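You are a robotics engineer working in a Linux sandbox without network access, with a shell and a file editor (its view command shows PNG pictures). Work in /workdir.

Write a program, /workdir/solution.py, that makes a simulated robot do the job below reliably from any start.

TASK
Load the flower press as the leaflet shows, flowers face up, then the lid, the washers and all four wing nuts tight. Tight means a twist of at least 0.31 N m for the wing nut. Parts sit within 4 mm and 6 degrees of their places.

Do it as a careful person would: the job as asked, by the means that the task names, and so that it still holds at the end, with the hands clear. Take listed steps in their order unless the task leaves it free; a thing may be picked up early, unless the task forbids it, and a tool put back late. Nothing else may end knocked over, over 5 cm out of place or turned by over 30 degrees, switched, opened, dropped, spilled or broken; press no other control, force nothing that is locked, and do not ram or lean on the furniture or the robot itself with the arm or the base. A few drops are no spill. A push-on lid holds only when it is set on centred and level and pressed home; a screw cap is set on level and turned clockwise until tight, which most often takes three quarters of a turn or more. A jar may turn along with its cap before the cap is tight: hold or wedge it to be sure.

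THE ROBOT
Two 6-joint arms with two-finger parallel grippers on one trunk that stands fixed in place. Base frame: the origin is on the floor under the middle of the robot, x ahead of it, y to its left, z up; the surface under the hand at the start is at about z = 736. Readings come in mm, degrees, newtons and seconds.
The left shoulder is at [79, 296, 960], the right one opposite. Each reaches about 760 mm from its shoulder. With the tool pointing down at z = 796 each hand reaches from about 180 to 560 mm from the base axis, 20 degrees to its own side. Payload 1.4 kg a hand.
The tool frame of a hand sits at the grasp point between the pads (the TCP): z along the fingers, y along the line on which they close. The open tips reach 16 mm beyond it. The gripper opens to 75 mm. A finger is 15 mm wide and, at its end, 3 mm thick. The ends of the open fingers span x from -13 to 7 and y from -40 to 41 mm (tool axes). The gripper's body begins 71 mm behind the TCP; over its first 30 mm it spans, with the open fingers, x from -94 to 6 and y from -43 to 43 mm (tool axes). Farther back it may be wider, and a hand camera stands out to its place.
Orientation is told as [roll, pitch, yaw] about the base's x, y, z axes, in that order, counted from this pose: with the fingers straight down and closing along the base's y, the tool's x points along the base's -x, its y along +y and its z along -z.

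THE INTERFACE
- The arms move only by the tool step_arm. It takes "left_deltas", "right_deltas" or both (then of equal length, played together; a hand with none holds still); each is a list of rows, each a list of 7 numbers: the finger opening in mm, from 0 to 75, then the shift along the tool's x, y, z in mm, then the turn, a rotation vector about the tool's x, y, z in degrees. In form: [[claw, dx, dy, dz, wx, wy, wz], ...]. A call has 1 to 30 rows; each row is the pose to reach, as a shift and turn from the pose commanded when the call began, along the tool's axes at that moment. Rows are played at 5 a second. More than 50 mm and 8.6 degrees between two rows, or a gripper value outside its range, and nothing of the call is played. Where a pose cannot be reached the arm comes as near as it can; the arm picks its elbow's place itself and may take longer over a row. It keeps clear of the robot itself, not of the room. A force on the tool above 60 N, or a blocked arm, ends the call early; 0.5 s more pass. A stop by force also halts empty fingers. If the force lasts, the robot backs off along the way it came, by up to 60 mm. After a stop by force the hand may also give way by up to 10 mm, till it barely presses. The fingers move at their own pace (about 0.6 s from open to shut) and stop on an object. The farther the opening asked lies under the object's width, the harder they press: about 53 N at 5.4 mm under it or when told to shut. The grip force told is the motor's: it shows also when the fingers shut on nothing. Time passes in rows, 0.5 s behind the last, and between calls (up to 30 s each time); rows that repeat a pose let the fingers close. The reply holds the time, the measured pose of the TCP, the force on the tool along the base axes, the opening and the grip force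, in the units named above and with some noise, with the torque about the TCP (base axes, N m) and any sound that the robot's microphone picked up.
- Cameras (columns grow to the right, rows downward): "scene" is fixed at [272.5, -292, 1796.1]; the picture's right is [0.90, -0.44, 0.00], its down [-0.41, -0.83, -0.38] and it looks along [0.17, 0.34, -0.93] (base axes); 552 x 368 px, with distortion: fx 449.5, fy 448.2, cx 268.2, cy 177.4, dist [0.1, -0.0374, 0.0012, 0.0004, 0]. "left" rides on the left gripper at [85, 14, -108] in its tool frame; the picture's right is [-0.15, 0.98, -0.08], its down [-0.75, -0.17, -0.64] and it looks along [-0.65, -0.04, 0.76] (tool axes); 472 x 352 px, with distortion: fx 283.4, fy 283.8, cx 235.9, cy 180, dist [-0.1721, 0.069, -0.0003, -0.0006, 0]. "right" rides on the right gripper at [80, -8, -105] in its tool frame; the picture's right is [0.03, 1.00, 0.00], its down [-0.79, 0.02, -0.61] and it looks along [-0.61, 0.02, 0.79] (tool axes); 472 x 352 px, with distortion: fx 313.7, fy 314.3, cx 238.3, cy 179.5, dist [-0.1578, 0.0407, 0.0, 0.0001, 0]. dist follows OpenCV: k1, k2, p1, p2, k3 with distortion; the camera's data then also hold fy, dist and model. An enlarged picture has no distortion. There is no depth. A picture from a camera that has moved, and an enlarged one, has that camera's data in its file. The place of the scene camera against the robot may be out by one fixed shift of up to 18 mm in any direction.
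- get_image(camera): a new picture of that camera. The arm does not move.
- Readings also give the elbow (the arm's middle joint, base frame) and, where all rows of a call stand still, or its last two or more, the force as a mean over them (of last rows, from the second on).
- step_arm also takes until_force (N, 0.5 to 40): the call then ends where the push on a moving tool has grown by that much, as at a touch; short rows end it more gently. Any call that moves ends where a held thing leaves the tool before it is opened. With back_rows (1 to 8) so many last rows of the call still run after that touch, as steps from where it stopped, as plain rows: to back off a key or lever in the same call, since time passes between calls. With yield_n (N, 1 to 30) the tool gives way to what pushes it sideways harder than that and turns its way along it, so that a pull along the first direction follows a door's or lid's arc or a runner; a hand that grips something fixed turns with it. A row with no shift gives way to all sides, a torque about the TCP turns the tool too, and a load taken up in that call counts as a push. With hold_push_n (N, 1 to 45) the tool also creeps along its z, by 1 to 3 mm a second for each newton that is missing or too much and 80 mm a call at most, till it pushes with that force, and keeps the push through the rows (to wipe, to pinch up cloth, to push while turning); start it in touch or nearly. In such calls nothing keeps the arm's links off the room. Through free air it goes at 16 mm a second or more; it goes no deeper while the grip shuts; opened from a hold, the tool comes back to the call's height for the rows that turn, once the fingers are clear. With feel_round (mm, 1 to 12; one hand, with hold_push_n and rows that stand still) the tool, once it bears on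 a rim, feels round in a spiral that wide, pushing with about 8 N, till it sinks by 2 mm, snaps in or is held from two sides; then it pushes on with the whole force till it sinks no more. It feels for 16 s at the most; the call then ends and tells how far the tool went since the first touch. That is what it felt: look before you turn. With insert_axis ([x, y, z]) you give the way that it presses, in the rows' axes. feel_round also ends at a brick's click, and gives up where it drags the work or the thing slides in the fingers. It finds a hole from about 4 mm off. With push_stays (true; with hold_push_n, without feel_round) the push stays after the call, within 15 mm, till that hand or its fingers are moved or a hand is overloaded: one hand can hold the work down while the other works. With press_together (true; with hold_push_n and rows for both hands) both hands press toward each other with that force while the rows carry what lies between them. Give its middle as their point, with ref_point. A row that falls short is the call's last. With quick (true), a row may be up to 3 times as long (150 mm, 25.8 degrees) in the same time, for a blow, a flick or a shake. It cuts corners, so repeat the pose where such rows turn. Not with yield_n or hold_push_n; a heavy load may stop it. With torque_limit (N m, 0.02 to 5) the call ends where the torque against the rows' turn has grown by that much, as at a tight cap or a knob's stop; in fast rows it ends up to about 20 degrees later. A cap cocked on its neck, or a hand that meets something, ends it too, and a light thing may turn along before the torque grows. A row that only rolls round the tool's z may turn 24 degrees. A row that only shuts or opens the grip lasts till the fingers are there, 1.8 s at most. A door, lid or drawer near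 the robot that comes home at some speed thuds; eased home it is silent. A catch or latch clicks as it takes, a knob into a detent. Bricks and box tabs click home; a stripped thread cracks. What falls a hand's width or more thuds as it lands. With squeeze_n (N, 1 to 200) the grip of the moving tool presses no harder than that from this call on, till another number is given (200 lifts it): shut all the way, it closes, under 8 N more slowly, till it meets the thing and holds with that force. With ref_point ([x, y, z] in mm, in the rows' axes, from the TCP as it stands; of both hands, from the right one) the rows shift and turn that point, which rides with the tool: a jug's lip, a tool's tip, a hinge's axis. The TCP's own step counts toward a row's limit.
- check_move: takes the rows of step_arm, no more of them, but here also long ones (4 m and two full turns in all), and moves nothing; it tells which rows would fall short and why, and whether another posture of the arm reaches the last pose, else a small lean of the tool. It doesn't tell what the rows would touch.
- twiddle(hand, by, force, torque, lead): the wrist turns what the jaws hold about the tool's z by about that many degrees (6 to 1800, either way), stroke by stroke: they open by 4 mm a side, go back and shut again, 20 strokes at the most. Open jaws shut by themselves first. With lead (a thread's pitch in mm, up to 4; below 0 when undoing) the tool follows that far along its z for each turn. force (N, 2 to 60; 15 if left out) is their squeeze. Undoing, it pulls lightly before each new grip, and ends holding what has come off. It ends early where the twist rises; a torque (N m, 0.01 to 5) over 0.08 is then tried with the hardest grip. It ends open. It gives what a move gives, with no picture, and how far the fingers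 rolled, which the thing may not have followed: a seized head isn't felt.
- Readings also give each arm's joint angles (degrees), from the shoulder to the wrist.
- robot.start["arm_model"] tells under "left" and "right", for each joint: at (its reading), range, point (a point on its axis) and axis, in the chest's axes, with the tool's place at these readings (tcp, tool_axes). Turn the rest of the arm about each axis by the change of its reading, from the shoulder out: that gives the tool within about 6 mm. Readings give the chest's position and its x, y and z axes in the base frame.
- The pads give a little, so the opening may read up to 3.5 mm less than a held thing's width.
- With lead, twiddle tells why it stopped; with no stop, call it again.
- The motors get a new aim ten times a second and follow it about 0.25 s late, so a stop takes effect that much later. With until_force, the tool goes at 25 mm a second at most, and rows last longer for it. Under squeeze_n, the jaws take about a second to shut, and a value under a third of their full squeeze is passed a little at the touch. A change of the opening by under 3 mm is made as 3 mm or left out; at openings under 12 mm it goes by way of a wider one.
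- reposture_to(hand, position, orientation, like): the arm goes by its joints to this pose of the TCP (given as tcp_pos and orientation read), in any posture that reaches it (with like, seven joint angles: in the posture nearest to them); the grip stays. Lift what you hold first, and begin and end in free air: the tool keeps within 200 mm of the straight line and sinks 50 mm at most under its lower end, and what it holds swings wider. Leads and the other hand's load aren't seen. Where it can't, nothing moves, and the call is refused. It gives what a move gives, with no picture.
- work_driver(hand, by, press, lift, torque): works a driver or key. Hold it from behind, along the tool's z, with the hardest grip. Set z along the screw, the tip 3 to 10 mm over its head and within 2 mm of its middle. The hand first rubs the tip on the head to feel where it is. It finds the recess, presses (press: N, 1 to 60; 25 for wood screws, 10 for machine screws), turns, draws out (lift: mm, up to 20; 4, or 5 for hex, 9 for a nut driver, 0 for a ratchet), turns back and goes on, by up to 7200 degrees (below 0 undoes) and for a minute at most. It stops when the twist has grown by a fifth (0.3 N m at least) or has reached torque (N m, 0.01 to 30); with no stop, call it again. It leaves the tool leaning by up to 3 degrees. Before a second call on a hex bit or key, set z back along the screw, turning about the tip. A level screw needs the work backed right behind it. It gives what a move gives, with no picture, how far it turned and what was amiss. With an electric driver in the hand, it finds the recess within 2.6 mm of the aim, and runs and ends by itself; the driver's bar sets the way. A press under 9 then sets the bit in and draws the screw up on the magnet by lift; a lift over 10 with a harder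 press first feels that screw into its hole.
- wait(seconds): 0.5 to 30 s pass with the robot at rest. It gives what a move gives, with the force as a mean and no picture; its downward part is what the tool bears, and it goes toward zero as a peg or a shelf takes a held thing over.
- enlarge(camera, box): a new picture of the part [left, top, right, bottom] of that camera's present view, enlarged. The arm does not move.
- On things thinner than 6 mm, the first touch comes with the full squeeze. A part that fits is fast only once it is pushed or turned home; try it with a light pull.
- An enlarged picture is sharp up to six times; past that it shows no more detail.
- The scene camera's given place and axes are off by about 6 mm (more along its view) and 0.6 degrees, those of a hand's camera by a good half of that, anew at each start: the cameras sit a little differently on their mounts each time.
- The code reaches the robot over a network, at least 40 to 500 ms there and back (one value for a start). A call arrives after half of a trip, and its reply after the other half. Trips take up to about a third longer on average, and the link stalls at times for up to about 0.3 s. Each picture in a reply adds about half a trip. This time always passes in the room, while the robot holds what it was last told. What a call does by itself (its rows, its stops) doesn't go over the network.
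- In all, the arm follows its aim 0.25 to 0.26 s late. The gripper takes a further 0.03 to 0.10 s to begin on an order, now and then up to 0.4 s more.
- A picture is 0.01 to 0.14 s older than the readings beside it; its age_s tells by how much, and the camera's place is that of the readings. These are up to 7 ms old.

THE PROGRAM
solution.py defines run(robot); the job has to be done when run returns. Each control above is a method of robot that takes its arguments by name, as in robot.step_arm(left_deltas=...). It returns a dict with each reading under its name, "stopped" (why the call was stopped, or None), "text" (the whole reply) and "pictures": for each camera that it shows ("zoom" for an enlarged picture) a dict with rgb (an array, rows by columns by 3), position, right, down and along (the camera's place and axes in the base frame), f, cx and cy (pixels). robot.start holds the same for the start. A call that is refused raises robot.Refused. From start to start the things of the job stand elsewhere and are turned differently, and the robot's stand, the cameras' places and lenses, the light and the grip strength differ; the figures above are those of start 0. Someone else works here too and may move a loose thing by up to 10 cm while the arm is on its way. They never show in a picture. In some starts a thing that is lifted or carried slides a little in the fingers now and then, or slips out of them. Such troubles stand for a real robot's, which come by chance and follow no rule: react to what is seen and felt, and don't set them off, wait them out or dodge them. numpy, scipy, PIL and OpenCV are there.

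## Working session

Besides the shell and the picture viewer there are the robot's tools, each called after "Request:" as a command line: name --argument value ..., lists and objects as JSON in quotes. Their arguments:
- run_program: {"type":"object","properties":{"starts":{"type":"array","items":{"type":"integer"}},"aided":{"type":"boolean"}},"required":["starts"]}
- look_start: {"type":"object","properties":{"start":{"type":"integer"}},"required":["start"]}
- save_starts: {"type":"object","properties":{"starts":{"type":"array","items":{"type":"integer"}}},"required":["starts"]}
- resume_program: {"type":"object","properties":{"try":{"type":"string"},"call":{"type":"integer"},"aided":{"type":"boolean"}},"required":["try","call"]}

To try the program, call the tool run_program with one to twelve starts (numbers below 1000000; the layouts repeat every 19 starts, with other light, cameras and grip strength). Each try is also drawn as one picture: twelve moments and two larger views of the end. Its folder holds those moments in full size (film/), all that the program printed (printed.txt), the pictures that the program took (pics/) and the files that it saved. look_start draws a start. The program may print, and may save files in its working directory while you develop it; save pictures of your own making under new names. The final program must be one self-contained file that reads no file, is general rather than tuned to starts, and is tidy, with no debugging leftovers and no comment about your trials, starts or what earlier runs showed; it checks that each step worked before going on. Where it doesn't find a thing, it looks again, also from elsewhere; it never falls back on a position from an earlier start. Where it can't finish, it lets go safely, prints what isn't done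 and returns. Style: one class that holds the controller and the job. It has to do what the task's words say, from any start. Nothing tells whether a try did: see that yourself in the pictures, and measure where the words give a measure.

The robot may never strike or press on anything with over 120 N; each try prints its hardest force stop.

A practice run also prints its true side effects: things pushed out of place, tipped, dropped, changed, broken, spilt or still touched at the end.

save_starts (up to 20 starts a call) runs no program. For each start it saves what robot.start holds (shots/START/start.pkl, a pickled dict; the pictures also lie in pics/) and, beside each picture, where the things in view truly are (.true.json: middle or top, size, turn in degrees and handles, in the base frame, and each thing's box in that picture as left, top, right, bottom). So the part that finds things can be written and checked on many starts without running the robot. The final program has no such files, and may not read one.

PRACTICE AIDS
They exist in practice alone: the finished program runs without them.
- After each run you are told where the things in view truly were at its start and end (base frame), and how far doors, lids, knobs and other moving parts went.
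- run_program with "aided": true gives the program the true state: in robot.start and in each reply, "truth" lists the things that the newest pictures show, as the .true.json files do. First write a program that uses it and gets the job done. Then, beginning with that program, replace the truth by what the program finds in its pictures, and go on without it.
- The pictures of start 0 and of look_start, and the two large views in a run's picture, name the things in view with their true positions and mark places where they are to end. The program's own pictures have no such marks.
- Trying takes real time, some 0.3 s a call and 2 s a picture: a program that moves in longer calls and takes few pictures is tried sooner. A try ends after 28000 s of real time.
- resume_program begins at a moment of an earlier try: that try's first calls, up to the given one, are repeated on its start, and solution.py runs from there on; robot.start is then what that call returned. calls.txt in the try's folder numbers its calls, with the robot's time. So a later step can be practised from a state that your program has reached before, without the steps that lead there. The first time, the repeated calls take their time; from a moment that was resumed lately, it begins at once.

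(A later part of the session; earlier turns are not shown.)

```bash
cd /workdir && cat src/85_screw.py && cat src/90_job.py
```

```text
    # ------------------------------------------------------------------ turning the nuts

    # Heights of a nut when set on its stud, just short of its washer and home; the read twist to stop at, in N m.
    STARTED, SNUG, HOME, TIGHT = 65.0, 60.3, 59.0, 0.62

    def see_nut(self, arm, nut):
        """Measures a nut's turn, and its height against the stud's tip; tells whether it is on the stud."""
        nut.frame = self.press.frame @ nut.seat
        view, found = self.close_up(arm, nut, 6), []
        for yaw in sorted(range(-90, 90, 15), key=abs):
            nut.frame = self.press.frame @ nut.seat @ pose(spin(yaw))
            found.append((self.fit(nut, [view], [1, 1, 0, 0, 0, 6], 3), nut.frame))
            if found[-1][0] > 0.82:
                break
        support, nut.frame = max(found, key=lambda pair: pair[0])
        if support < 0.68 or not self.looks_right(nut, view):
            print('   no nut %.2f' % support)  # DEV
            return False
        seen, stud = nut.frame, self.make_thing("stud", self.press.frame @ pose(None, nut.seat[:3, 3] * [1, 1, 0]))
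        nut.seat = pose(inverse(self.press.frame) @ seen, np.minimum(nut.seat[:3, 3], self.STARTED * self.scale))
        nut.frame = self.press.frame @ nut.seat
        if self.fit(stud, [view], [0.7, 0.7, 0, 0, 0, 0], 1.5) < 0.5:
            print('   no tip')  # DEV
            return False
        ray = seen[:3, 3] + 9 * UP - view.frame[:3, 3]
        nut.frame = shifted(seen, ray * ((stud.frame - seen)[:2, 3] @ ray[:2]) / (ray[:2] @ ray[:2]))
        seat = inverse(self.press.frame) @ nut.frame
        print('   nut %.2f' % support, seat[:3, 3] / self.scale, '%.1f' % bearing(seat[:, 0]), 'press', self.press.frame[:3, 3], '%.1f' % bearing(self.press.frame[:, 0]), self.n)  # DEV
        if norm(self.STUDS * self.scale - seat[:2, 3]).min() > 3:
            return False
        nut.seat = seat
        return True

    def astride(self, nut, yaw, height=0):
        """The tool's pose with a finger on either side of a nut's hub."""
        return self.aimed(apply(self.press.frame, nut.seat[:3, 3]) + height * UP, yaw, point=(0, 0, 18.5))

    def stroke(self, arm, nut):
        """The yaws at which a hand begins and ends a stroke on a nut."""
        yaws = bearing(self.press.frame[:3, 3] - arm.shoulder) + np.arange(135, -136, -3)
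        yaws = [yaw for yaw in yaws if self.solve(arm, self.astride(nut, yaw))[1] > 8]
        if len(yaws) < 30:
            raise RuntimeError("the press has got out of the hands' reach")
        return yaws[0] - (yaws[0] - bearing((self.press.frame @ nut.seat)[:, 0])) % 180, yaws[-1]

    def wind(self, arm, start, goal, pace):
        """Link angles along a straight move in which the hand turns the way that its wrist allows."""
        facing = bearing(goal[:3, 3] - arm.shoulder)
        turn = wrap(bearing(-start[:, 0]) - facing) - wrap(bearing(-goal[:, 0]) - facing)
        back = np.r_[(start - goal)[:3, 3], 0, 0, turn]
        shares = np.linspace(1, 0, int(np.abs(back).max() / pace) + 2)[1:]
        return [self.solve(arm, nudged(goal, back * share))[0] for share in shares]

    def brace(self, arm):
        """Holds shut fingers beside an end of the press, so that it cannot turn along with a nut."""
        frame = self.press.frame @ pose(spin(90 - 90 * arm.side * np.sign(self.press.frame[1, 0])))
        place = apply(frame, np.array([58, -48, 56]) * self.scale - [0, 4.5, 0])
        slant = np.clip(wrap(78 * arm.side - bearing(frame[:, 0])), -45, -3)
        goal = self.aimed(place, bearing(frame[:, 0]) + slant, -50, point=(7, 0, 16))
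        if norm(gap(goal, self.hand(arm))[:3]) > 15:
            self.travel(arm, shifted(goal, -12 * frame[:3, 1]), 0)
        if norm(gap(goal, self.hand(arm))[:3]) > 3:
            self.move(arm, goal, step=3)

    def hover(self, arm, nut, braced):
        """Winds the open hand back above a nut and looks; returns the next stroke, or None if no nut is there."""
        for _ in range(6):
            if braced:
                self.brace(self.other(arm))
            elif not self.other(arm).parked:
                self.park(self.other(arm))
            first, last = self.stroke(arm, nut)
            here, above = self.hand(arm), self.astride(nut, first, 20)
            if norm(gap(above, here)[:2]) < 75 and lean(here) > 170:
                lifted = shifted(here, UP * (above - here)[2, 3])
                self.drive(arm, self.line(arm, here, lifted, 10) + self.wind(arm, lifted, above, 20), 42)
            else:
                self.cross(arm, above, 42)
                self.anchor(arm)
            if not (self.see_press(self.look(arm)) and self.see_nut(arm, nut)):
                self.find_press()
                self.shift_press(self.press_site(*self.FOR_TURNING))
                continue
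            first += wrap(bearing(nut.frame[:, 0]) - first, 180)
            goal = self.astride(nut, first, 20)
            if norm(gap(goal, above)) < 12 and self.solve(arm, goal)[1] > 2:
                return first, last
        self.fitted = [part for part in self.fitted if part is not nut]
        return None

    def take_hub(self, arm, nut, yaw):
        """Grips a nut across its hub; tells whether the fingers are as far apart as the hub is wide."""
        self.move(arm, self.astride(nut, yaw, 17), self.astride(nut, yaw), step=6)
        self.settle(arm, self.astride(nut, yaw), (0, 0, 14), within=1.0, angle=2, tries=3)
        self.grip(arm, 0, squeeze_n=200)
        print('  hub', self.opening(arm), '%.0f' % yaw, self.n)  # DEV
        return 11 < self.opening(arm) / self.scale < 15.5

    def turn_to(self, arm, nut, yaw, pace):
        """Turns the gripped nut until the hand is at a yaw; returns the twist that is felt then."""
        self.drive(arm, self.wind(arm, self.hand(arm), self.astride(nut, yaw), pace))
        nut.seat = pose(spin(yaw - bearing(self.press.frame[:, 0])), nut.seat[:3, 3])
        print('   turned %.0f' % yaw, gap(self.astride(nut, yaw), self.hand(arm)), self.opening(arm), self.ft(arm), self.hand(self.other(arm))[:2, 3])  # DEV
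        return self.now[arm.name + "_ft_torque"][2]

    def run_down(self, arm, nut):
        """Screws a nut down until it is about to meet its washer."""
        for _ in range(30):
            stroke = self.hover(arm, nut, braced=False)
            if not stroke or nut.seat[2, 3] < self.SNUG * self.scale:
                return
            twist = self.take_hub(arm, nut, stroke[0]) and self.turn_to(arm, nut, stroke[1], 13)
            self.grip(arm, 42, 2)
            if twist > 0.22:
                return
        raise RuntimeError("a wing nut does not go down its stud")

    def lean_in(self, arm, twist):
        """Lets the hand on a nut and the one that braces take up a twist together."""
        push = self.press.frame[:3, 1] * arm.side * np.sign(self.press.frame[1, 0]) * twist / 0.12
        rows = {}
        for each, load in ((arm, np.r_[push, -twist * UP]), (self.other(arm), np.r_[-push, 0, 0, 0])):
            q = self.joints_for(each, each.aim)[0] + self.effort(each, each.q, load - each.load)
            aim = self.chain(each, np.clip(q, *(each.range + [0.3, -0.3]).T))[0]
            rows[each.name + "_deltas"] = [self.row(each, each.claw, aim)]
            each.aim, each.load = aim, load
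        if self.call("step_arm", quick=True, **rows)["stopped"]:
            self.recover(self.arms)

    def tighten(self, arm, nut):
        """Turns a nut on, in ever shorter steps, until its twist is well past what counts as tight."""
        twist = 0.0
        for _ in range(16):
            stroke = self.hover(arm, nut, braced=True)
            if not stroke:
                return
            if twist > self.TIGHT:
                nut.tight = nut.seat[2, 3] < (self.HOME + 1.5) * self.scale
                if nut.tight:
                    return
                twist = 0.0
            yaw, last = stroke
            gripped = self.take_hub(arm, nut, yaw)
            while gripped and yaw > last and twist <= self.TIGHT:
                if twist - 0.2 > -arm.load[5]:
                    self.lean_in(arm, twist - 0.12)
                yaw = max(last, yaw - np.clip(80 * (self.TIGHT - twist), 7, 45))
                twist = self.turn_to(arm, nut, yaw, 7)
                self.tell(arm, nut)  # DEV
            self.lean_in(arm, 0.0)
            self.grip(arm, 42, 2)
        raise RuntimeError("a wing nut does not get tight")

    # ------------------------------------------------------------------ the job

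    def get_to_know(self):
        self.faces = self.read_leaflet()
        kinds = ["lid", "card", "base", "nut"]
        for rows in ((490,), (330, 560)):
            if len(self.loose("tray")) < 2 or any(map(self.lacks, kinds)):
                self.take_stock(kinds, rows)
        if not self.loose("base") or len(self.loose("tray")) < 2:
            raise RuntimeError("the press and its two trays were not found")
        self.press = self.loose("base")[0]
        self.parts_tray, *_, self.card_tray = sorted(self.loose("tray"), key=lambda tray: tray.frame[1, 3])
        self.tray_home = self.card_tray.frame

    def arrange(self):
        site = self.press_site(*self.FOR_LOADING)
        print('site', site[:2, 3], bearing(site[:, 0]))  # DEV
        self.shift_tray(self.card_tray, self.tray_berth(self.card_tray, site))
        for _ in range(3):
            self.shift_press(site)
            if self.measure_press():
                return
        raise RuntimeError("the press could not be measured")

    def load_cards(self):
        for number, face in enumerate(self.faces):
            if number >= len(self.on_press("card")):
                self.install("card", (0, 0, self.BOARD + number * self.CARD), face)
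        self.shift_tray(self.card_tray, self.tray_home)

    def on_press(self, kind):
        return [part for part in self.fitted if part.kind == kind]

    def fill_studs(self, kind, height):
        """Sets a part of a kind on each stud that has none."""
        for stud in self.STUDS:
            if all(norm(part.seat[:2, 3] - stud) > 20 for part in self.on_press(kind)):
                self.install(kind, (*stud, height))

    def close_press(self):
        stack = self.BOARD + len(self.faces) * self.CARD
        if not self.on_press("lid"):  # DEV
          self.install("lid", (0, 0, stack))  # DEV
        # FINAL self.install("lid", (0, 0, stack))
        self.fill_studs("washer", stack + self.LID)

    def nuts_of(self, arm):
        """The nuts on a hand's half of the press that are not yet tight."""
        return [nut for nut in self.on_press("nut")
                if nut.seat[0, 3] * self.press.frame[1, 0] * arm.side > 0 and not nut.tight]

    def fasten(self):
        """Sets the nuts on, runs them all down and then tightens them."""
        for _ in range(3):
            self.fill_studs("nut", self.STARTED)
            site = self.press_site(*self.FOR_TURNING)
            self.shift_press(site)
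            for work, arm in ((self.run_down, self.right), (self.run_down, self.left),
                              (self.tighten, self.left), (self.tighten, self.right)):
                for nut in self.nuts_of(arm):
                    self.shift_press(site)
                    work(arm, nut)
                    self.mark(work.__name__)  # DEV
            if sum(nut.tight for nut in self.on_press("nut")) == len(self.STUDS):
                return
        raise RuntimeError("a wing nut does not stay on its stud")

    def withdraw(self):
        """Sets down what is still held and takes both hands clear."""
        for arm in sorted(self.arms, key=lambda arm: (arm.held is not None, -lean(self.hand(arm)))):
            if arm.held:
                self.put_down(arm, arm.held.taken_at)
            elif arm.claw == 0 and self.opening(arm) > 1.2:
                self.let_go(arm)
            self.park(arm)

    def do_job(self):
        steps = [(self.calibrate, "measuring the arms"), (self.get_to_know, "finding the parts"),
                 (self.arrange, "bringing the work within reach"), (self.load_cards, "stacking the cards"),
                 (self.close_press, "putting on the lid and the washers"), (self.fasten, "tightening the wing nuts")]
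        try:
            while steps:
                steps[0][0]()
                steps.pop(0)
            print("The press is loaded and its four wing nuts are tight.")
        except (RuntimeError, ValueError, self.robot.Refused) as trouble:
            print(f"Stopped because {trouble}. Not done: {', '.join(name for _, name in steps)}.")
        with suppress(self.robot.Refused):
            self.withdraw()


def run(robot):
    FlowerPress(robot).do_job()
```

```bash
cd /workdir && cat src/00_head.py src/10_arm.py src/20_motion.py
```

```text
"""Loads a flower press as its leaflet shows and tightens the four wing nuts.

Lengths are in mm and angles in degrees. A pose is a 4 x 4 matrix.
"""
from contextlib import suppress
from functools import cache
from itertools import permutations, product
from types import SimpleNamespace as Record

import cv2
import numpy as np
from scipy import ndimage, sparse
from scipy.spatial import ConvexHull
from scipy.spatial.transform import Rotation

UP = np.array([0.0, 0.0, 1.0])
DOWN = np.diag([-1.0, 1.0, -1.0])
JOINTS = [0, 1, 3, 4, 5, 6]


def rot(vector):
    """Rotation matrix of a rotation vector."""
    return cv2.Rodrigues(np.radians(np.asarray(vector, float)))[0]


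def rotvec(matrix):
    """Rotation vector of a rotation matrix."""
    return np.degrees(Rotation.from_matrix(matrix[:3, :3]).as_rotvec())


def spin(angle):
    """Rotation about the vertical."""
    return rot([0, 0, angle])


def pose(rotation=None, place=(0, 0, 0)):
    result = np.eye(4)
    if rotation is not None:
        result[:3, :3] = rotation[:3, :3]
    result[:3, 3] = place
    return result


def inverse(frame):
    return pose(frame[:3, :3].T, -frame[:3, :3].T @ frame[:3, 3])


def apply(frame, points):
    return np.asarray(points, float) @ frame[:3, :3].T + frame[:3, 3]


def shifted(frame, shift):
    return pose(frame, frame[:3, 3] + shift)


def nudged(frame, change):
    """The pose after a shift and a turn about its own origin, both in the outer axes."""
    return pose(rot(change[3:6]) @ frame[:3, :3], frame[:3, 3] + change[:3])


def gap(goal, frame):
    """The change that nudges a pose to the goal."""
    return np.r_[goal[:3, 3] - frame[:3, 3], rotvec(goal[:3, :3] @ frame[:3, :3].T)]


def bearing(vector):
    return float(np.degrees(np.arctan2(vector[1], vector[0])))


def lean(frame):
    """Angle between a pose's z and the vertical."""
    return float(np.degrees(np.arccos(np.clip(frame[2, 2], -1, 1))))


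def wrap(angle, period=360):
    return (angle + period / 2) % period - period / 2


def norm(vectors):
    return np.linalg.norm(vectors, axis=-1)


def unit(vectors):
    return vectors / (norm(vectors)[..., None] + 1e-12)


def blur(image, sigma):
    return cv2.GaussianBlur(image, (0, 0), sigma)


def disc(radius):
    return cv2.getStructuringElement(cv2.MORPH_ELLIPSE, (2 * int(radius) + 1,) * 2)


def solid(points):
    """A convex part: its corners and the planes that bound it."""
    points = np.array(list(points), float)
    return Record(points=points, planes=np.unique(ConvexHull(points).equations.round(5), axis=0))


def block(length, width, low, high, x=0.0, y=0.0):
    return solid(product((x - length / 2, x + length / 2), (y - width / 2, y + width / 2), (low, high)))


def post(x, y, *profile):
    """An upright round part from pairs of radius and height."""
    angles = np.radians(np.arange(0, 360, 15))
    return solid((x + r * np.cos(a), y + r * np.sin(a), z) for r, z in profile for a in angles)


class FlowerPress:
    """The controller and the job."""

    def __init__(self, robot):
        self.robot = robot
        self.now = robot.start
        self.lenses = robot.start["pictures"]
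        self.left = self.make_arm("left", 1)
        self.right = self.make_arm("right", -1)
        self.arms = (self.left, self.right)
        self.table = 742.0
        self.table_tone = {}
        self.scale = 0.975
        self.things = []
        self.fitted = []
        self.faces = []
        self.press = self.card_tray = self.parts_tray = self.tray_home = None
        self.scene_pose = self.camera_pose(self.lenses["scene"])
    # ------------------------------------------------------------------ arm model

    PLAY = np.array([0.09, 0.03, 0.02, 0.02, 0.05, 0.04])
    STIFFNESS = np.array([1.4, 1.4, 1.4, 0.17, 0.17, 0.15])
    BULGES = [(-44, 0, -250), (7, 64, -66), (7, -64, -66), (-94, 55, -80), (-94, -55, -80), (0, 0, 0)]
    TRUNK_FRONT, FOLDED = 167.0, 157.0

    def make_arm(self, name, side):
        """Closed-form geometry from the arm's model, and the state that is kept of it."""
        model = self.now["arm_model"][name]
        chest = np.array(self.now["chest position"]).round()
        points = np.array(model["point"])[JOINTS] + chest
        axes = np.array(model["axis"])[JOINTS]
        tool = pose(rot(rotvec(np.array(model["tool_axes"]).T)), model["tcp"] + chest)
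        wrist = points[5] + axes[5] * ((points[4] - points[5]) @ axes[5])
        shoulder = np.r_[points[0, :2], points[1, 2]]
        arm = Record(
            name=name, side=side, shoulder=shoulder, range=np.array(model["range"])[JOINTS],
            links=norm(np.diff([shoulder, *points[1:4], wrist], axis=0)),
            crank=tool[:3, :3].T @ (tool[:3, 3] - wrist), zero=np.zeros(6),
            sign=np.sign([axes[0, 2], 1, 1, 1, axes[4] @ np.cross(tool[:3, 2], axes[3]),
                          -axes[5] @ tool[:3, 2]]),
            offset=np.zeros(6), foot=np.eye(4), play=np.zeros(6), kick=np.full((6, 2), 2.0),
            claw=float(self.now[name + "_opening"]), load=np.zeros(6), held=None, parked=False)
        arm.zero = np.array(model["at"])[JOINTS] - self.joints_for(arm, tool)[0]
        arm.q = self.read_joints(arm)
        arm.aim = self.chain(arm, arm.q)[0]
        arm.told_mount = inverse(arm.aim) @ self.camera_pose(self.lenses[name])
        arm.mount = arm.told_mount
        return arm

    @staticmethod
    def chain(arm, q):
        """Tool pose, joint axes and a point on each axis."""
        angle = (q - arm.zero) * arm.sign
        facing = spin(angle[0])
        points = [arm.shoulder, arm.shoulder + facing[:, 0] * arm.links[0]]
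        for k in (1, 2, 3):
            link = facing @ rot([0, angle[1:k + 1].sum() - 180, 0])
            points.append(points[-1] - link[:, 2] * arm.links[k])
        hand = link @ rot([angle[4], 0, 0]) @ spin(angle[5]) @ DOWN
        axes = np.array([UP, facing[:, 1], facing[:, 1], facing[:, 1], link[:, 0], -hand[:, 2]])
        return (pose(hand, points[-1] + hand @ arm.crank), axes * arm.sign[:, None],
                np.array(points + points[-1:]))

    @staticmethod
    def joints_for(arm, tool):
        """Joint angles for a tool pose, and how far they are from the arm's limits."""
        wrist = tool[:3, 3] - tool[:3, :3] @ arm.crank - arm.shoulder
        hand = spin(-bearing(wrist)) @ tool[:3, :3] @ DOWN
        pitch = np.arctan2(hand[0, 2], hand[2, 2])
        stub, upper, fore, last = arm.links
        out = norm(wrist[:2]) - stub + last * np.sin(pitch)
        high = wrist[2] + last * np.cos(pitch)
        stretch = (out ** 2 + high ** 2 - upper ** 2 - fore ** 2) / (2 * upper * fore)
        elbow = np.arccos(np.clip(stretch, -1, 1))
        lean = np.arctan2(out, high) - np.arctan2(fore * np.sin(elbow), upper + fore * np.cos(elbow))
        angles = np.degrees([lean, elbow, pitch + np.pi - lean - elbow,
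                             -np.arcsin(np.clip(hand[1, 2], -1, 1)), np.arctan2(hand[1, 0], hand[1, 1])])
        q = np.r_[bearing(wrist), angles] * arm.sign + arm.zero
        return q, min(*(q - arm.range[:, 0]), *(arm.range[:, 1] - q), (1 - stretch) * 100)

    @staticmethod
    def jacobian(axes, points, place):
        """Shift of a place and turn, per degree about each axis."""
        return np.vstack([np.radians(np.cross(axes, place - points)).T, axes.T])

    def joint_loads(self, arm, q):
        """Torque of the arm's own weight about each joint, in N m."""
        tool, axes, points = self.chain(arm, q)
        places = np.vstack([(points[:4] + points[1:5]) / 2, points[5], apply(tool, [-35, 0, -95])])
        weights = np.array([0, 1.4, 1.0, 0.45, 0.4, 0.6])[:, None] * 9.81e-3
        beyond = np.triu(np.ones((6, 6)))
        lever = beyond @ (weights * places) - (beyond @ weights) * points
        return lever[:, 0] * axes[:, 1] - lever[:, 1] * axes[:, 0]

    def sag(self, arm, q):
        """How far each link hangs beyond its motor."""
        load = self.joint_loads(arm, q)
        return load * [0, 0.012, 0, 0.5, 0.4, 0] + np.tanh(20 * load) * [0, 0, 0, 0.11, 0.08, 0]

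    def friction(self, arm, q):
        """Half-width and middle of the band of aims within which each joint stays put."""
        load = self.joint_loads(arm, q)
        width = [0.4, 0.5, 0.65, 0.6, 0.6, 0.63] + np.abs(load) * [0, 0.085, 0, 0.3, 0.8, 0]
        middle = -load * [0, 0.012, 0.015, 0, 0, 0] + self.effort(arm, q, arm.load)
        return width, middle

    def effort(self, arm, q, load):
        """The lead of the joints' aims with which the tool exerts a force and a torque."""
        tool, axes, points = self.chain(arm, q)
        return (np.cross(axes, tool[:3, 3] - points) @ load[:3] / 1000 + axes @ load[3:]) / self.STIFFNESS

    def read_pose(self, arm):
        turn = Rotation.from_euler("xyz", self.now[arm.name + "_orientation"], degrees=True)
        return pose(turn.as_matrix() @ DOWN, self.now[arm.name + "_tcp_pos"])

    def read_joints(self, arm):
        """Motor angles from the joint readings and the read tool pose together."""
        q = np.array(self.now[arm.name + "_joint angles"])[JOINTS]
        tool, axes, points = self.chain(arm, q)
        trust = np.repeat([10.0, 15.0], 3)
        slope = self.jacobian(axes, points, tool[:3, 3]) * trust[:, None]
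        error = gap(self.read_pose(arm), tool) * trust
        return q + np.linalg.solve(slope.T @ slope + 625 * np.eye(6), slope.T @ error)

    def link_angles(self, arm):
        return arm.q + arm.play + self.sag(arm, arm.q)

    def hand(self, arm):
        """Where the tool truly is, by the calibrated model."""
        return arm.foot @ self.chain(arm, self.link_angles(arm) + arm.offset)[0]

    def solve(self, arm, tool):
        """Motor angles that truly bring the tool to a pose, and their room to the limits."""
        q, room = self.joints_for(arm, inverse(arm.foot) @ tool)
        q = q - arm.offset - self.sag(arm, q)
        bulges = apply(tool, self.BULGES)
        before_trunk = np.where(bulges[:, 2] < 1000, bulges[:, 0] - self.TRUNK_FRONT, np.inf).min() / 3
        return q, min(room + 2, before_trunk, self.FOLDED - q[2], *(q - arm.range[:, 0]), *(arm.range[:, 1] - q))

    def opening(self, arm):
        return self.now[arm.name + "_opening"]

    @staticmethod
    def aimed(place, yaw=0.0, pitch=0.0, roll=0.0, point=(0, 0, 0)):
        """Tool pose with its given point at a place; pitch leans the fingers away from the camera."""
        turn = spin(yaw) @ rot([0, -pitch, 0]) @ rot([roll, 0, 0]) @ DOWN
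        return pose(turn, np.asarray(place, float) - turn @ point)
    # ------------------------------------------------------------------ motion

    def call(self, control, **arguments):
        """Uses one of the robot's controls and takes in its readings."""
        reply = getattr(self.robot, control)(**arguments)
        if "left_tcp_pos" in reply:
            self.now = reply
            for arm in self.arms:
                self.follow(arm, self.read_joints(arm))
        return reply

    def follow(self, arm, q):
        """Tracks on which side of its gear play each link lies."""
        arm.play = np.clip(arm.play - (q - arm.q), -self.PLAY, self.PLAY)
        arm.q = q

    @staticmethod
    def row(arm, claw, tool):
        return [claw, *gap(inverse(arm.aim) @ tool, np.eye(4)).tolist()]

    def send(self, arm, aims, claws=None, **options):
        """Plays joint aims as rows of step_arm; tells whether all were played."""
        claws = np.clip(np.atleast_1d(arm.claw if claws is None else claws), 0, 75)
        rows = [(arm.claw, arm.aim)]
        for claw, q in zip(np.pad(claws, (0, len(aims)), "edge"), aims):
            last = rows[-1][1]
            step = gap(self.chain(arm, np.clip(q, *(arm.range + [0.3, -0.3]).T))[0], last)
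            count = int(max(norm(step[:3]) / 140, norm(step[3:]) / 24)) + 1
            rows += [(float(claw), nudged(last, step * k / count)) for k in range(1, count + 1)]
            if norm(step[:3]) > 49 or norm(step[3:]) > 8.4:
                options["quick"] = True
        for first in range(1, len(rows), 30):
            batch = rows[first:first + 30]
            deltas = [self.row(arm, claw, tool) for claw, tool in batch]
            reply = self.call("step_arm", **{arm.name + "_deltas": deltas}, **options)
            arm.claw, arm.aim = batch[-1]
            if reply["stopped"] or " short" in reply["text"]:
                self.recover(self.arms if reply["stopped"] else [arm])
                return False
        return True

    def track(self, arm, path, claw=None, dwell=2, **options):
        """Follows a path of motor angles, with each aim leading by that joint's friction."""
        path = np.vstack([arm.q, path])
        pace = np.diff(path, axis=0)
        way = np.clip(pace / 0.08, -1, 1)
        way = np.vstack([way[:1] * 0.9, np.clip(way[:-1] + way[1:], -1, 1), way[-1:]])
        bands = [self.friction(arm, q) for q in path]
        aims = [q + middle + width * sense for q, (width, middle), sense in zip(path, bands, way)]
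        aims += aims[-1:] * dwell + [path[-1] + bands[-1][1]]
        play = arm.play
        if not self.send(arm, aims, claw, **options):
            return False
        gone = np.cumsum(np.abs(pace) + 1e-6, axis=0)
        driven = path[1:] + (arm.q - path[-1]) * gone / gone[-1]
        arm.q, arm.play = path[0], play
        for q in driven:
            self.follow(arm, q)
        return True

    def line(self, arm, start, goal, step):
        """Link angles along a straight move, by at most so many mm a row."""
        change = gap(goal, start)
        count = int(max(norm(change[:3]) / step, norm(change[3:]) / min(step / 2.5, 20)) + 0.999)
        return [self.solve(arm, nudged(start, change * k / count))[0] for k in range(1, count + 1)]

    @staticmethod
    def arc(start, goal, pace=1.0):
        """Motor angles along a move that is straight in the joints and eases in and out."""
        count = int(np.ceil(max(*np.abs(goal - start) / [5, 5, 6, 8, 8, 13] / pace, 1)))
        share = np.arange(1, count + 1) / count
        return list(start + np.outer(share - 0.07 * np.sin(2 * np.pi * share), goal - start))

    def drive(self, arm, path, claw=None, **options):
        """Takes the links along a path, with the motors ahead by their gears' play."""
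        lead, motors = -arm.play, []
        for before, q in zip([arm.q + arm.play] + path, path):
            lead = np.clip(lead + 4 * (q - before), -self.PLAY, self.PLAY)
            motors.append(q + lead)
        return self.track(arm, motors or [arm.q], claw, **options)

    def move(self, arm, *goals, claw=None, step=20.0, **options):
        """Straight moves through the goals."""
        legs = zip([self.hand(arm), *goals], goals)
        return self.drive(arm, [q for leg in legs for q in self.line(arm, *leg, step)], claw, **options)

    def swing(self, arm, goal, claw=None):
        return self.drive(arm, self.arc(arm.q, self.solve(arm, goal)[0]), claw)

    def raised(self, arm, tool):
        """The pose lifted clear of all things and kept within reach; what is held is carried low."""
        points = apply(tool, self.hand_points(self.opening(arm), arm.held))
        floor = np.full(len(points), self.table + (35 if arm.held else 100))
        for other in self.others(arm.held):
            top = apply(other.frame, self.corners(other))[:, 2].max()
            floor = np.maximum(floor, top + 14 - np.maximum(self.outside(other, points) - 40, 0))
        tool = shifted(tool, UP * max(0.0, (floor - points[:, 2]).max()))
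        while self.solve(arm, tool)[0][2] < 12:
            tool = shifted(tool, 5 * unit((arm.shoulder - tool[:3, 3]) * [1, 1, 0]))
        return tool

    def travel(self, arm, goal, claw=None):
        """Brings a hand to a pose once the other has made room."""
        if not self.other(arm).parked:
            self.park(self.other(arm))
        return self.cross(arm, goal, claw)

    def cross(self, arm, goal, claw=None):
        """Goes up, across everything on the table and down to a pose."""
        arm.parked = False
        start, end = self.raised(arm, self.hand(arm)), self.raised(arm, goal)
        path = self.line(arm, self.hand(arm), start, 15)
        claws = None if claw is None else [arm.claw] * len(path) + [claw]
        for q in self.arc(self.solve(arm, start)[0], self.solve(arm, end)[0], 0.6 if arm.held else 1.0):
            tool = arm.foot @ self.chain(arm, q + self.sag(arm, q) + arm.offset)[0]
            path.append(self.solve(arm, self.raised(arm, tool))[0])
        return self.drive(arm, path + self.line(arm, end, goal, 15), claws)

    def park(self, arm):
        place = [230, arm.side * 330, self.table] if arm.held else [250, arm.side * 430, 960]
        goal = self.aimed(place)
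        if arm.held:
            goal = self.raised(arm, pose(spin(-bearing(-self.hand(arm)[:, 0])) @ self.hand(arm)[:3, :3], place))
        arm.parked = self.cross(arm, goal)

    def other(self, arm):
        return self.right if arm is self.left else self.left

    def anchor(self, arm):
        """Commands the pose in which the hand is, so that its aim is known exactly."""
        here = self.read_pose(arm)
        with suppress(self.robot.Refused):
            self.call("reposture_to", hand=arm.name, like=self.now[arm.name + "_joint angles"],
                      position=self.now[arm.name + "_tcp_pos"], orientation=self.now[arm.name + "_orientation"])
            arm.aim = here

    def recover(self, arms):
        """After a call that ended early, these arms are aimed at where they are."""
        for arm in arms:
            arm.aim = self.read_pose(arm)
        for arm in arms:
            self.anchor(arm)

    def settle(self, arm, goal, point=(0, 0, 0), within=(0.4, 0.4, 0.6), angle=(1.0, 1.0, 0.6), tries=10):
        """Inches a point of the tool to its goal by short kicks that just overcome stiction."""
        offset = pose(None, point)
        scale = np.r_[np.broadcast_to(within, 3), np.broadcast_to(angle, 3)]
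        for attempt in range(tries + 1):
            error = gap(goal @ offset, self.hand(arm) @ offset) / scale
            if np.abs(error).max() < 1 or attempt == tries:
                return np.abs(error).max() < 1
            tool, axes, points = self.chain(arm, arm.q)
            slope = self.jacobian(axes, points, apply(tool, point)) / scale[:, None]
            wanted = self.fewest_joints(slope, error)
            sense = np.sign(wanted)
            wanted = wanted + np.abs(sense) * arm.play + sense * self.PLAY
            if np.abs(wanted).max() > 1.2:
                self.track(arm, [arm.q + wanted])
                continue
            width, middle = self.friction(arm, arm.q)
            which = (np.arange(6), (sense > 0).astype(int))
            before, rest = arm.q, arm.q + middle + wanted / 2
            kick = sense * (width * arm.kick[which] + 1.5 * np.abs(wanted))
            self.send(arm, [before + middle, before + middle + kick, rest])
            went = (arm.q - before) * sense
            short = np.abs(wanted) - went
            change = np.where(went < 0.05, np.maximum(short, 0.15), short) * np.abs(sense)
            arm.kick[which] = np.clip(arm.kick[which] + 0.9 * change / width, 1.0, 3.6)

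    @staticmethod
    def fewest_joints(slope, error):
        """A joint step that removes most of an error while it stirs few and light joints."""
        cost = 0.03 + (0.07 * norm(slope.T)) ** 2
        best = (np.inf, None)
        for used in list(product((0, 1), repeat=6))[1:]:
            part = slope * used
            step = np.linalg.solve(part.T @ part + 0.2 * np.eye(6), part.T @ error)
            best = min(best, (norm(part @ step - error) ** 2 + cost @ used, step), key=lambda pair: pair[0])
        return best[1]

    def grip(self, arm, claw, rows=4, **options):
        """Moves the fingers alone."""
        width, middle = self.friction(arm, arm.q)
        rest = np.clip(self.joints_for(arm, arm.aim)[0], *(arm.q + middle + np.outer((-0.5, 0.5), width)))
        self.send(arm, [rest] * rows, claw, **options)
        return self.opening(arm)
```

```bash
cd /workdir && cat src/70_arrange.py && cat tmp/exp030.py
```

```text
    # ------------------------------------------------------------------ bringing the work within reach

    # How far ahead the press stands, and how it is turned.
    FOR_LOADING, FOR_TURNING = (340, 55), (360, 110)

    def footprint(self, thing, frame):
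        half = np.abs(self.corners(thing)).max(0)
        steps = np.linspace(-1, 1, 13)
        return apply(frame, np.array([*product(steps, (-1, 1), [0]), *product((-1, 1), steps, [0])]) * half)

    def route(self, thing, goal):
        """Poses by which a thing slides to a goal, as clear of the other large things as may be."""
        fixed = [other for other in self.others(thing) if other.kind in ("tray", "base", "lid", "card")
                 and self.outside(thing, self.middle(other)) > 0]
        whole, routes = gap(goal, thing.frame), []
        for share, aside, turn in product((0.3, 0.6, 0.9), range(-90, 91, 15), (0, 0.3, 0.7)):
            via = nudged(thing.frame, whole * np.repeat([share, turn], 3) + [0, aside, 0, 0, 0, 0])
            poses = [nudged(start, gap(end, start) * k / 8)
                     for start, end in ((thing.frame, via), (via, goal)) for k in range(1, 9)]
            prints = np.array([self.footprint(thing, frame) for frame in poses])
            room = np.min([np.full(16, 25)] + [self.outside(other, prints).min(1) for other in fixed], axis=0)
            routes.append((np.exp(-room / 6).sum() + abs(aside) / 100, poses))
        return min(routes, key=lambda pair: pair[0])[1]

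    def drag(self, thing, goal):
        """Clears the way, then slides a thing toward a goal for as far as one grasp allows."""
        def reached(arm, grip):
            return [*(self.solve(arm, frame @ inverse(grip))[1] > 3 for frame in route), False].index(False)

        def in_way(nut):
            room = [self.outside(ghost, self.middle(nut)) for ghost in (thing, *swept[1:])]
            cramped = room[-1] < 45 + lean(nut.frame) / 2 and None not in nut.tried
            return room[0] > 0 and (min(room[1:]) < 32 or cramped)

        route = self.route(thing, goal)
        swept = [Record(parts=thing.parts, scale=thing.scale, frame=frame) for frame in route]
        for _ in range(10):
            for nut in sorted(filter(in_way, self.loose("nut")), key=lambda nut: len(nut.tried))[:1]:
                self.set_aside(nut, swept)
        grasp = self.choose_grasp(thing, lambda arm, _, grip: len(route) - reached(arm, grip))
        thing.tried.append(grasp and grasp.hold)
        if grasp and self.seize(thing, grasp):
            arm = grasp.arm
            steps = route[:max(1, reached(arm, thing.grip))]
            level = [shifted(frame, UP * (thing.frame - frame)[2, 3]) for frame in steps]
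            tools = [frame @ inverse(thing.grip) for frame in level]
            self.move(arm, *tools, step=8)
            for _ in range(3):
                short = gap(tools[-1], self.hand(arm))[:2]
                print('  dragged', gap(tools[-1], self.hand(arm)))  # DEV
                if norm(short) > 8 and self.opening(arm) > thing.width / 2:
                    arm.load[:2] += np.clip(0.15 * short, -5, 5)
                    self.move(arm, tools[-1], step=8)
            arm.load = np.zeros(6)
            self.relocate(thing, self.hand(arm) @ thing.grip)
            self.let_go(arm)
            thing.tried = []

    def relocate(self, thing, frame):
        """Notes that a thing has slid to a new pose, with all that lies on it."""
        frame = pose(spin(bearing(frame[:, 0])), np.r_[frame[:2, 3], thing.frame[2, 3]])
        for other in self.others(thing):
            if other.kind not in ("tray", "base") and self.outside(thing, self.middle(other)) < 0:
                other.frame = frame @ inverse(thing.frame) @ other.frame
        thing.frame = frame

    def press_site(self, ahead, turn):
        """A pose of the press, about so far ahead and turned so, that both hands reach, clear of the nut tray."""
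        fixed = [thing for thing in self.things if thing.kind in ("tray", "lid") and thing is not self.card_tray]
        choices = []
        for x, y, yaw in product(range(-30, 10, 5), range(-60, 130, 10), (-10, 0, 7)):
            site = pose(spin(turn + yaw), [ahead + x, y, self.table])
            room = min(self.outside(thing, self.footprint(self.press, site)).min() for thing in fixed)
            choices.append((2 * abs(x) + abs(y + 10) + 2 * abs(yaw) + 8 * max(22 - room, 0), site))
        return min(choices, key=lambda pair: pair[0])[1]

    def tray_berth(self, tray, site):
        """The nearest pose of the card tray in which all cards are in reach and the press has room."""
        cards = np.array([card.frame[:3, 3] for card in self.loose("card") if self.outside(tray, card.frame[:3, 3]) < 0]
                         + [tray.frame[:3, 3]])
        choices = []
        for x, y in product(range(-260, 1, 10), range(-150, 200, 10)):
            frame = shifted(tray.frame, [x, y, 0])
            edge = self.footprint(tray, frame)
            faults = [norm((cards + [x, y, 0] - self.left.shoulder)[:, :2]).max() - 490,
                      125 - norm(edge - site[:3, 3]).min(), 190 - edge[:, 0].min(), frame[1, 3] - 410]
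            choices.append((np.hypot(x, y) + 20 * np.maximum(faults, 0).sum(), frame))
        return min(choices, key=lambda pair: pair[0])[1]

    def shift_tray(self, tray, goal):
        for _ in range(4):
            if norm(self.footprint(tray, goal) - self.footprint(tray, tray.frame)).max() < 25:
                return
            self.drag(tray, goal)
            self.take_stock([], [tray.frame[0, 3] - 30], [self.left])
        raise RuntimeError("the card tray could not be slid to its place")

    def shift_press(self, goal):
        for _ in range(6):
            if abs(wrap(bearing(goal[:, 0]) - bearing(self.press.frame[:, 0]))) > 90:
                goal = goal @ pose(spin(180))
            off = gap(goal, self.press.frame)
            if norm(off[:2]) < 25 and abs(off[5]) < 10:
                return
            self.drag(self.press, goal)
            self.find_press()
        raise RuntimeError("the press could not be slid within reach")

    def find_press(self):
        """Finds the press again, with a hand that is free."""
        arm = self.nearer_arm(self.press.frame[:3, 3])
        arm = self.other(arm) if arm.held else arm
        if not any(self.inspect(arm, self.press, half) for half in (40, 130, 200)):
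            raise RuntimeError("the press is no longer to be found")

    def measure_press(self):
        """Gets the kit's size and the press's height from pictures all around."""
        views = []
        for arm in self.arms:
            for yaw, slant in ((90, 0), (0, 30), (45, 42), (135, 18)):
                self.peer(arm, self.middle(self.press), 230, yaw, slant)
                views.append(self.close_up(arm, self.press))
        for reach in (5, 2):
            support = self.fit(self.press, views, [2, 2, 1.5, 0, 0, 2, 0.02], reach)
        print('measure', support, self.scale, self.press.scale, self.press.frame[:3, 3] - self.table * UP)  # DEV
        if support < 0.7:
            self.press.scale, self.press.frame[2, 3] = self.scale, self.table
            self.find_press()
        self.rescale(self.press.scale)
        return support >= 0.7
import sys; sys.path.insert(0,'/workdir/dev')
from harness import *
class X(Dev):
    def bear(s,arm,force):
        old=arm.load; new=np.r_[-force*UP,0,0,0]; aims=[]
        for share in (1/3,2/3,1,1):
            arm.load=old+(new-old)*share; aims.append(arm.q+s.friction(arm,arm.q)[1])
        h=s.hand(arm); ok=s.send(arm,aims)
        print('   bear',force,ok,gap(s.hand(arm),h),s.ft(arm),s.opening(arm))
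    def go(s,F,side):
        s.calibrate()
        s.take_stock(['lid','base','nut'],(490,))
        if s.lacks('base') or len(s.loose('tray'))<2: s.take_stock(['lid','base','nut'],(330,560))
        s.press=s.loose('base')[0]
        s.parts_tray,*_,s.card_tray=sorted(s.loose('tray'),key=lambda t:t.frame[1,3])
        s.arrange(); s.mark('arr')
        arm=s.arms[side]
        stud=max(s.STUDS,key=lambda p:apply(s.press.frame,[*p,0])[1]*arm.side)
        s.install('nut',(*stud,s.STARTED)); nut=s.on_press('nut')[0]
        top=0
        for k in range(20):
            st=s.hover(arm,nut,False)
            if not st or top>0.62: break
            yaw,last=st
            if s.take_hub(arm,nut,yaw):
                s.bear(arm,F); tw=0; extra=0
                while yaw>last and extra<3:
                    yaw=max(last,yaw-(180 if nut.seat[2,3]>60.2*s.scale else np.clip(110*(0.55-tw),8,60)))
                    tw=s.turn_to(arm,nut,yaw,13); top=max(top,tw); extra+=top>0.62
                    if nut.seat[2,3]<60.2*s.scale:
                        s.look(arm); print('      T',[(t['centre'],t['yaw']) for t in s.true('base',None,True)[:1]+s.true('nut',s.hand(arm)[:3,3],True)[:1]])
                s.bear(arm,0)
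            s.grip(arm,42,2)
        s.mark('end')
def run(robot):
    sys.stdout=open('log.txt','w',buffering=1); Dev.budget=1500
    s=X(robot); k=int(abs(s.scene_pose[:3,3].sum()*10))
    F=(12,20,30)[k%3]; print('VARIANT',F,k//3%2)
    try: s.go(F,k//3%2)
    except Exception: traceback.print_exc(file=sys.stdout)
```

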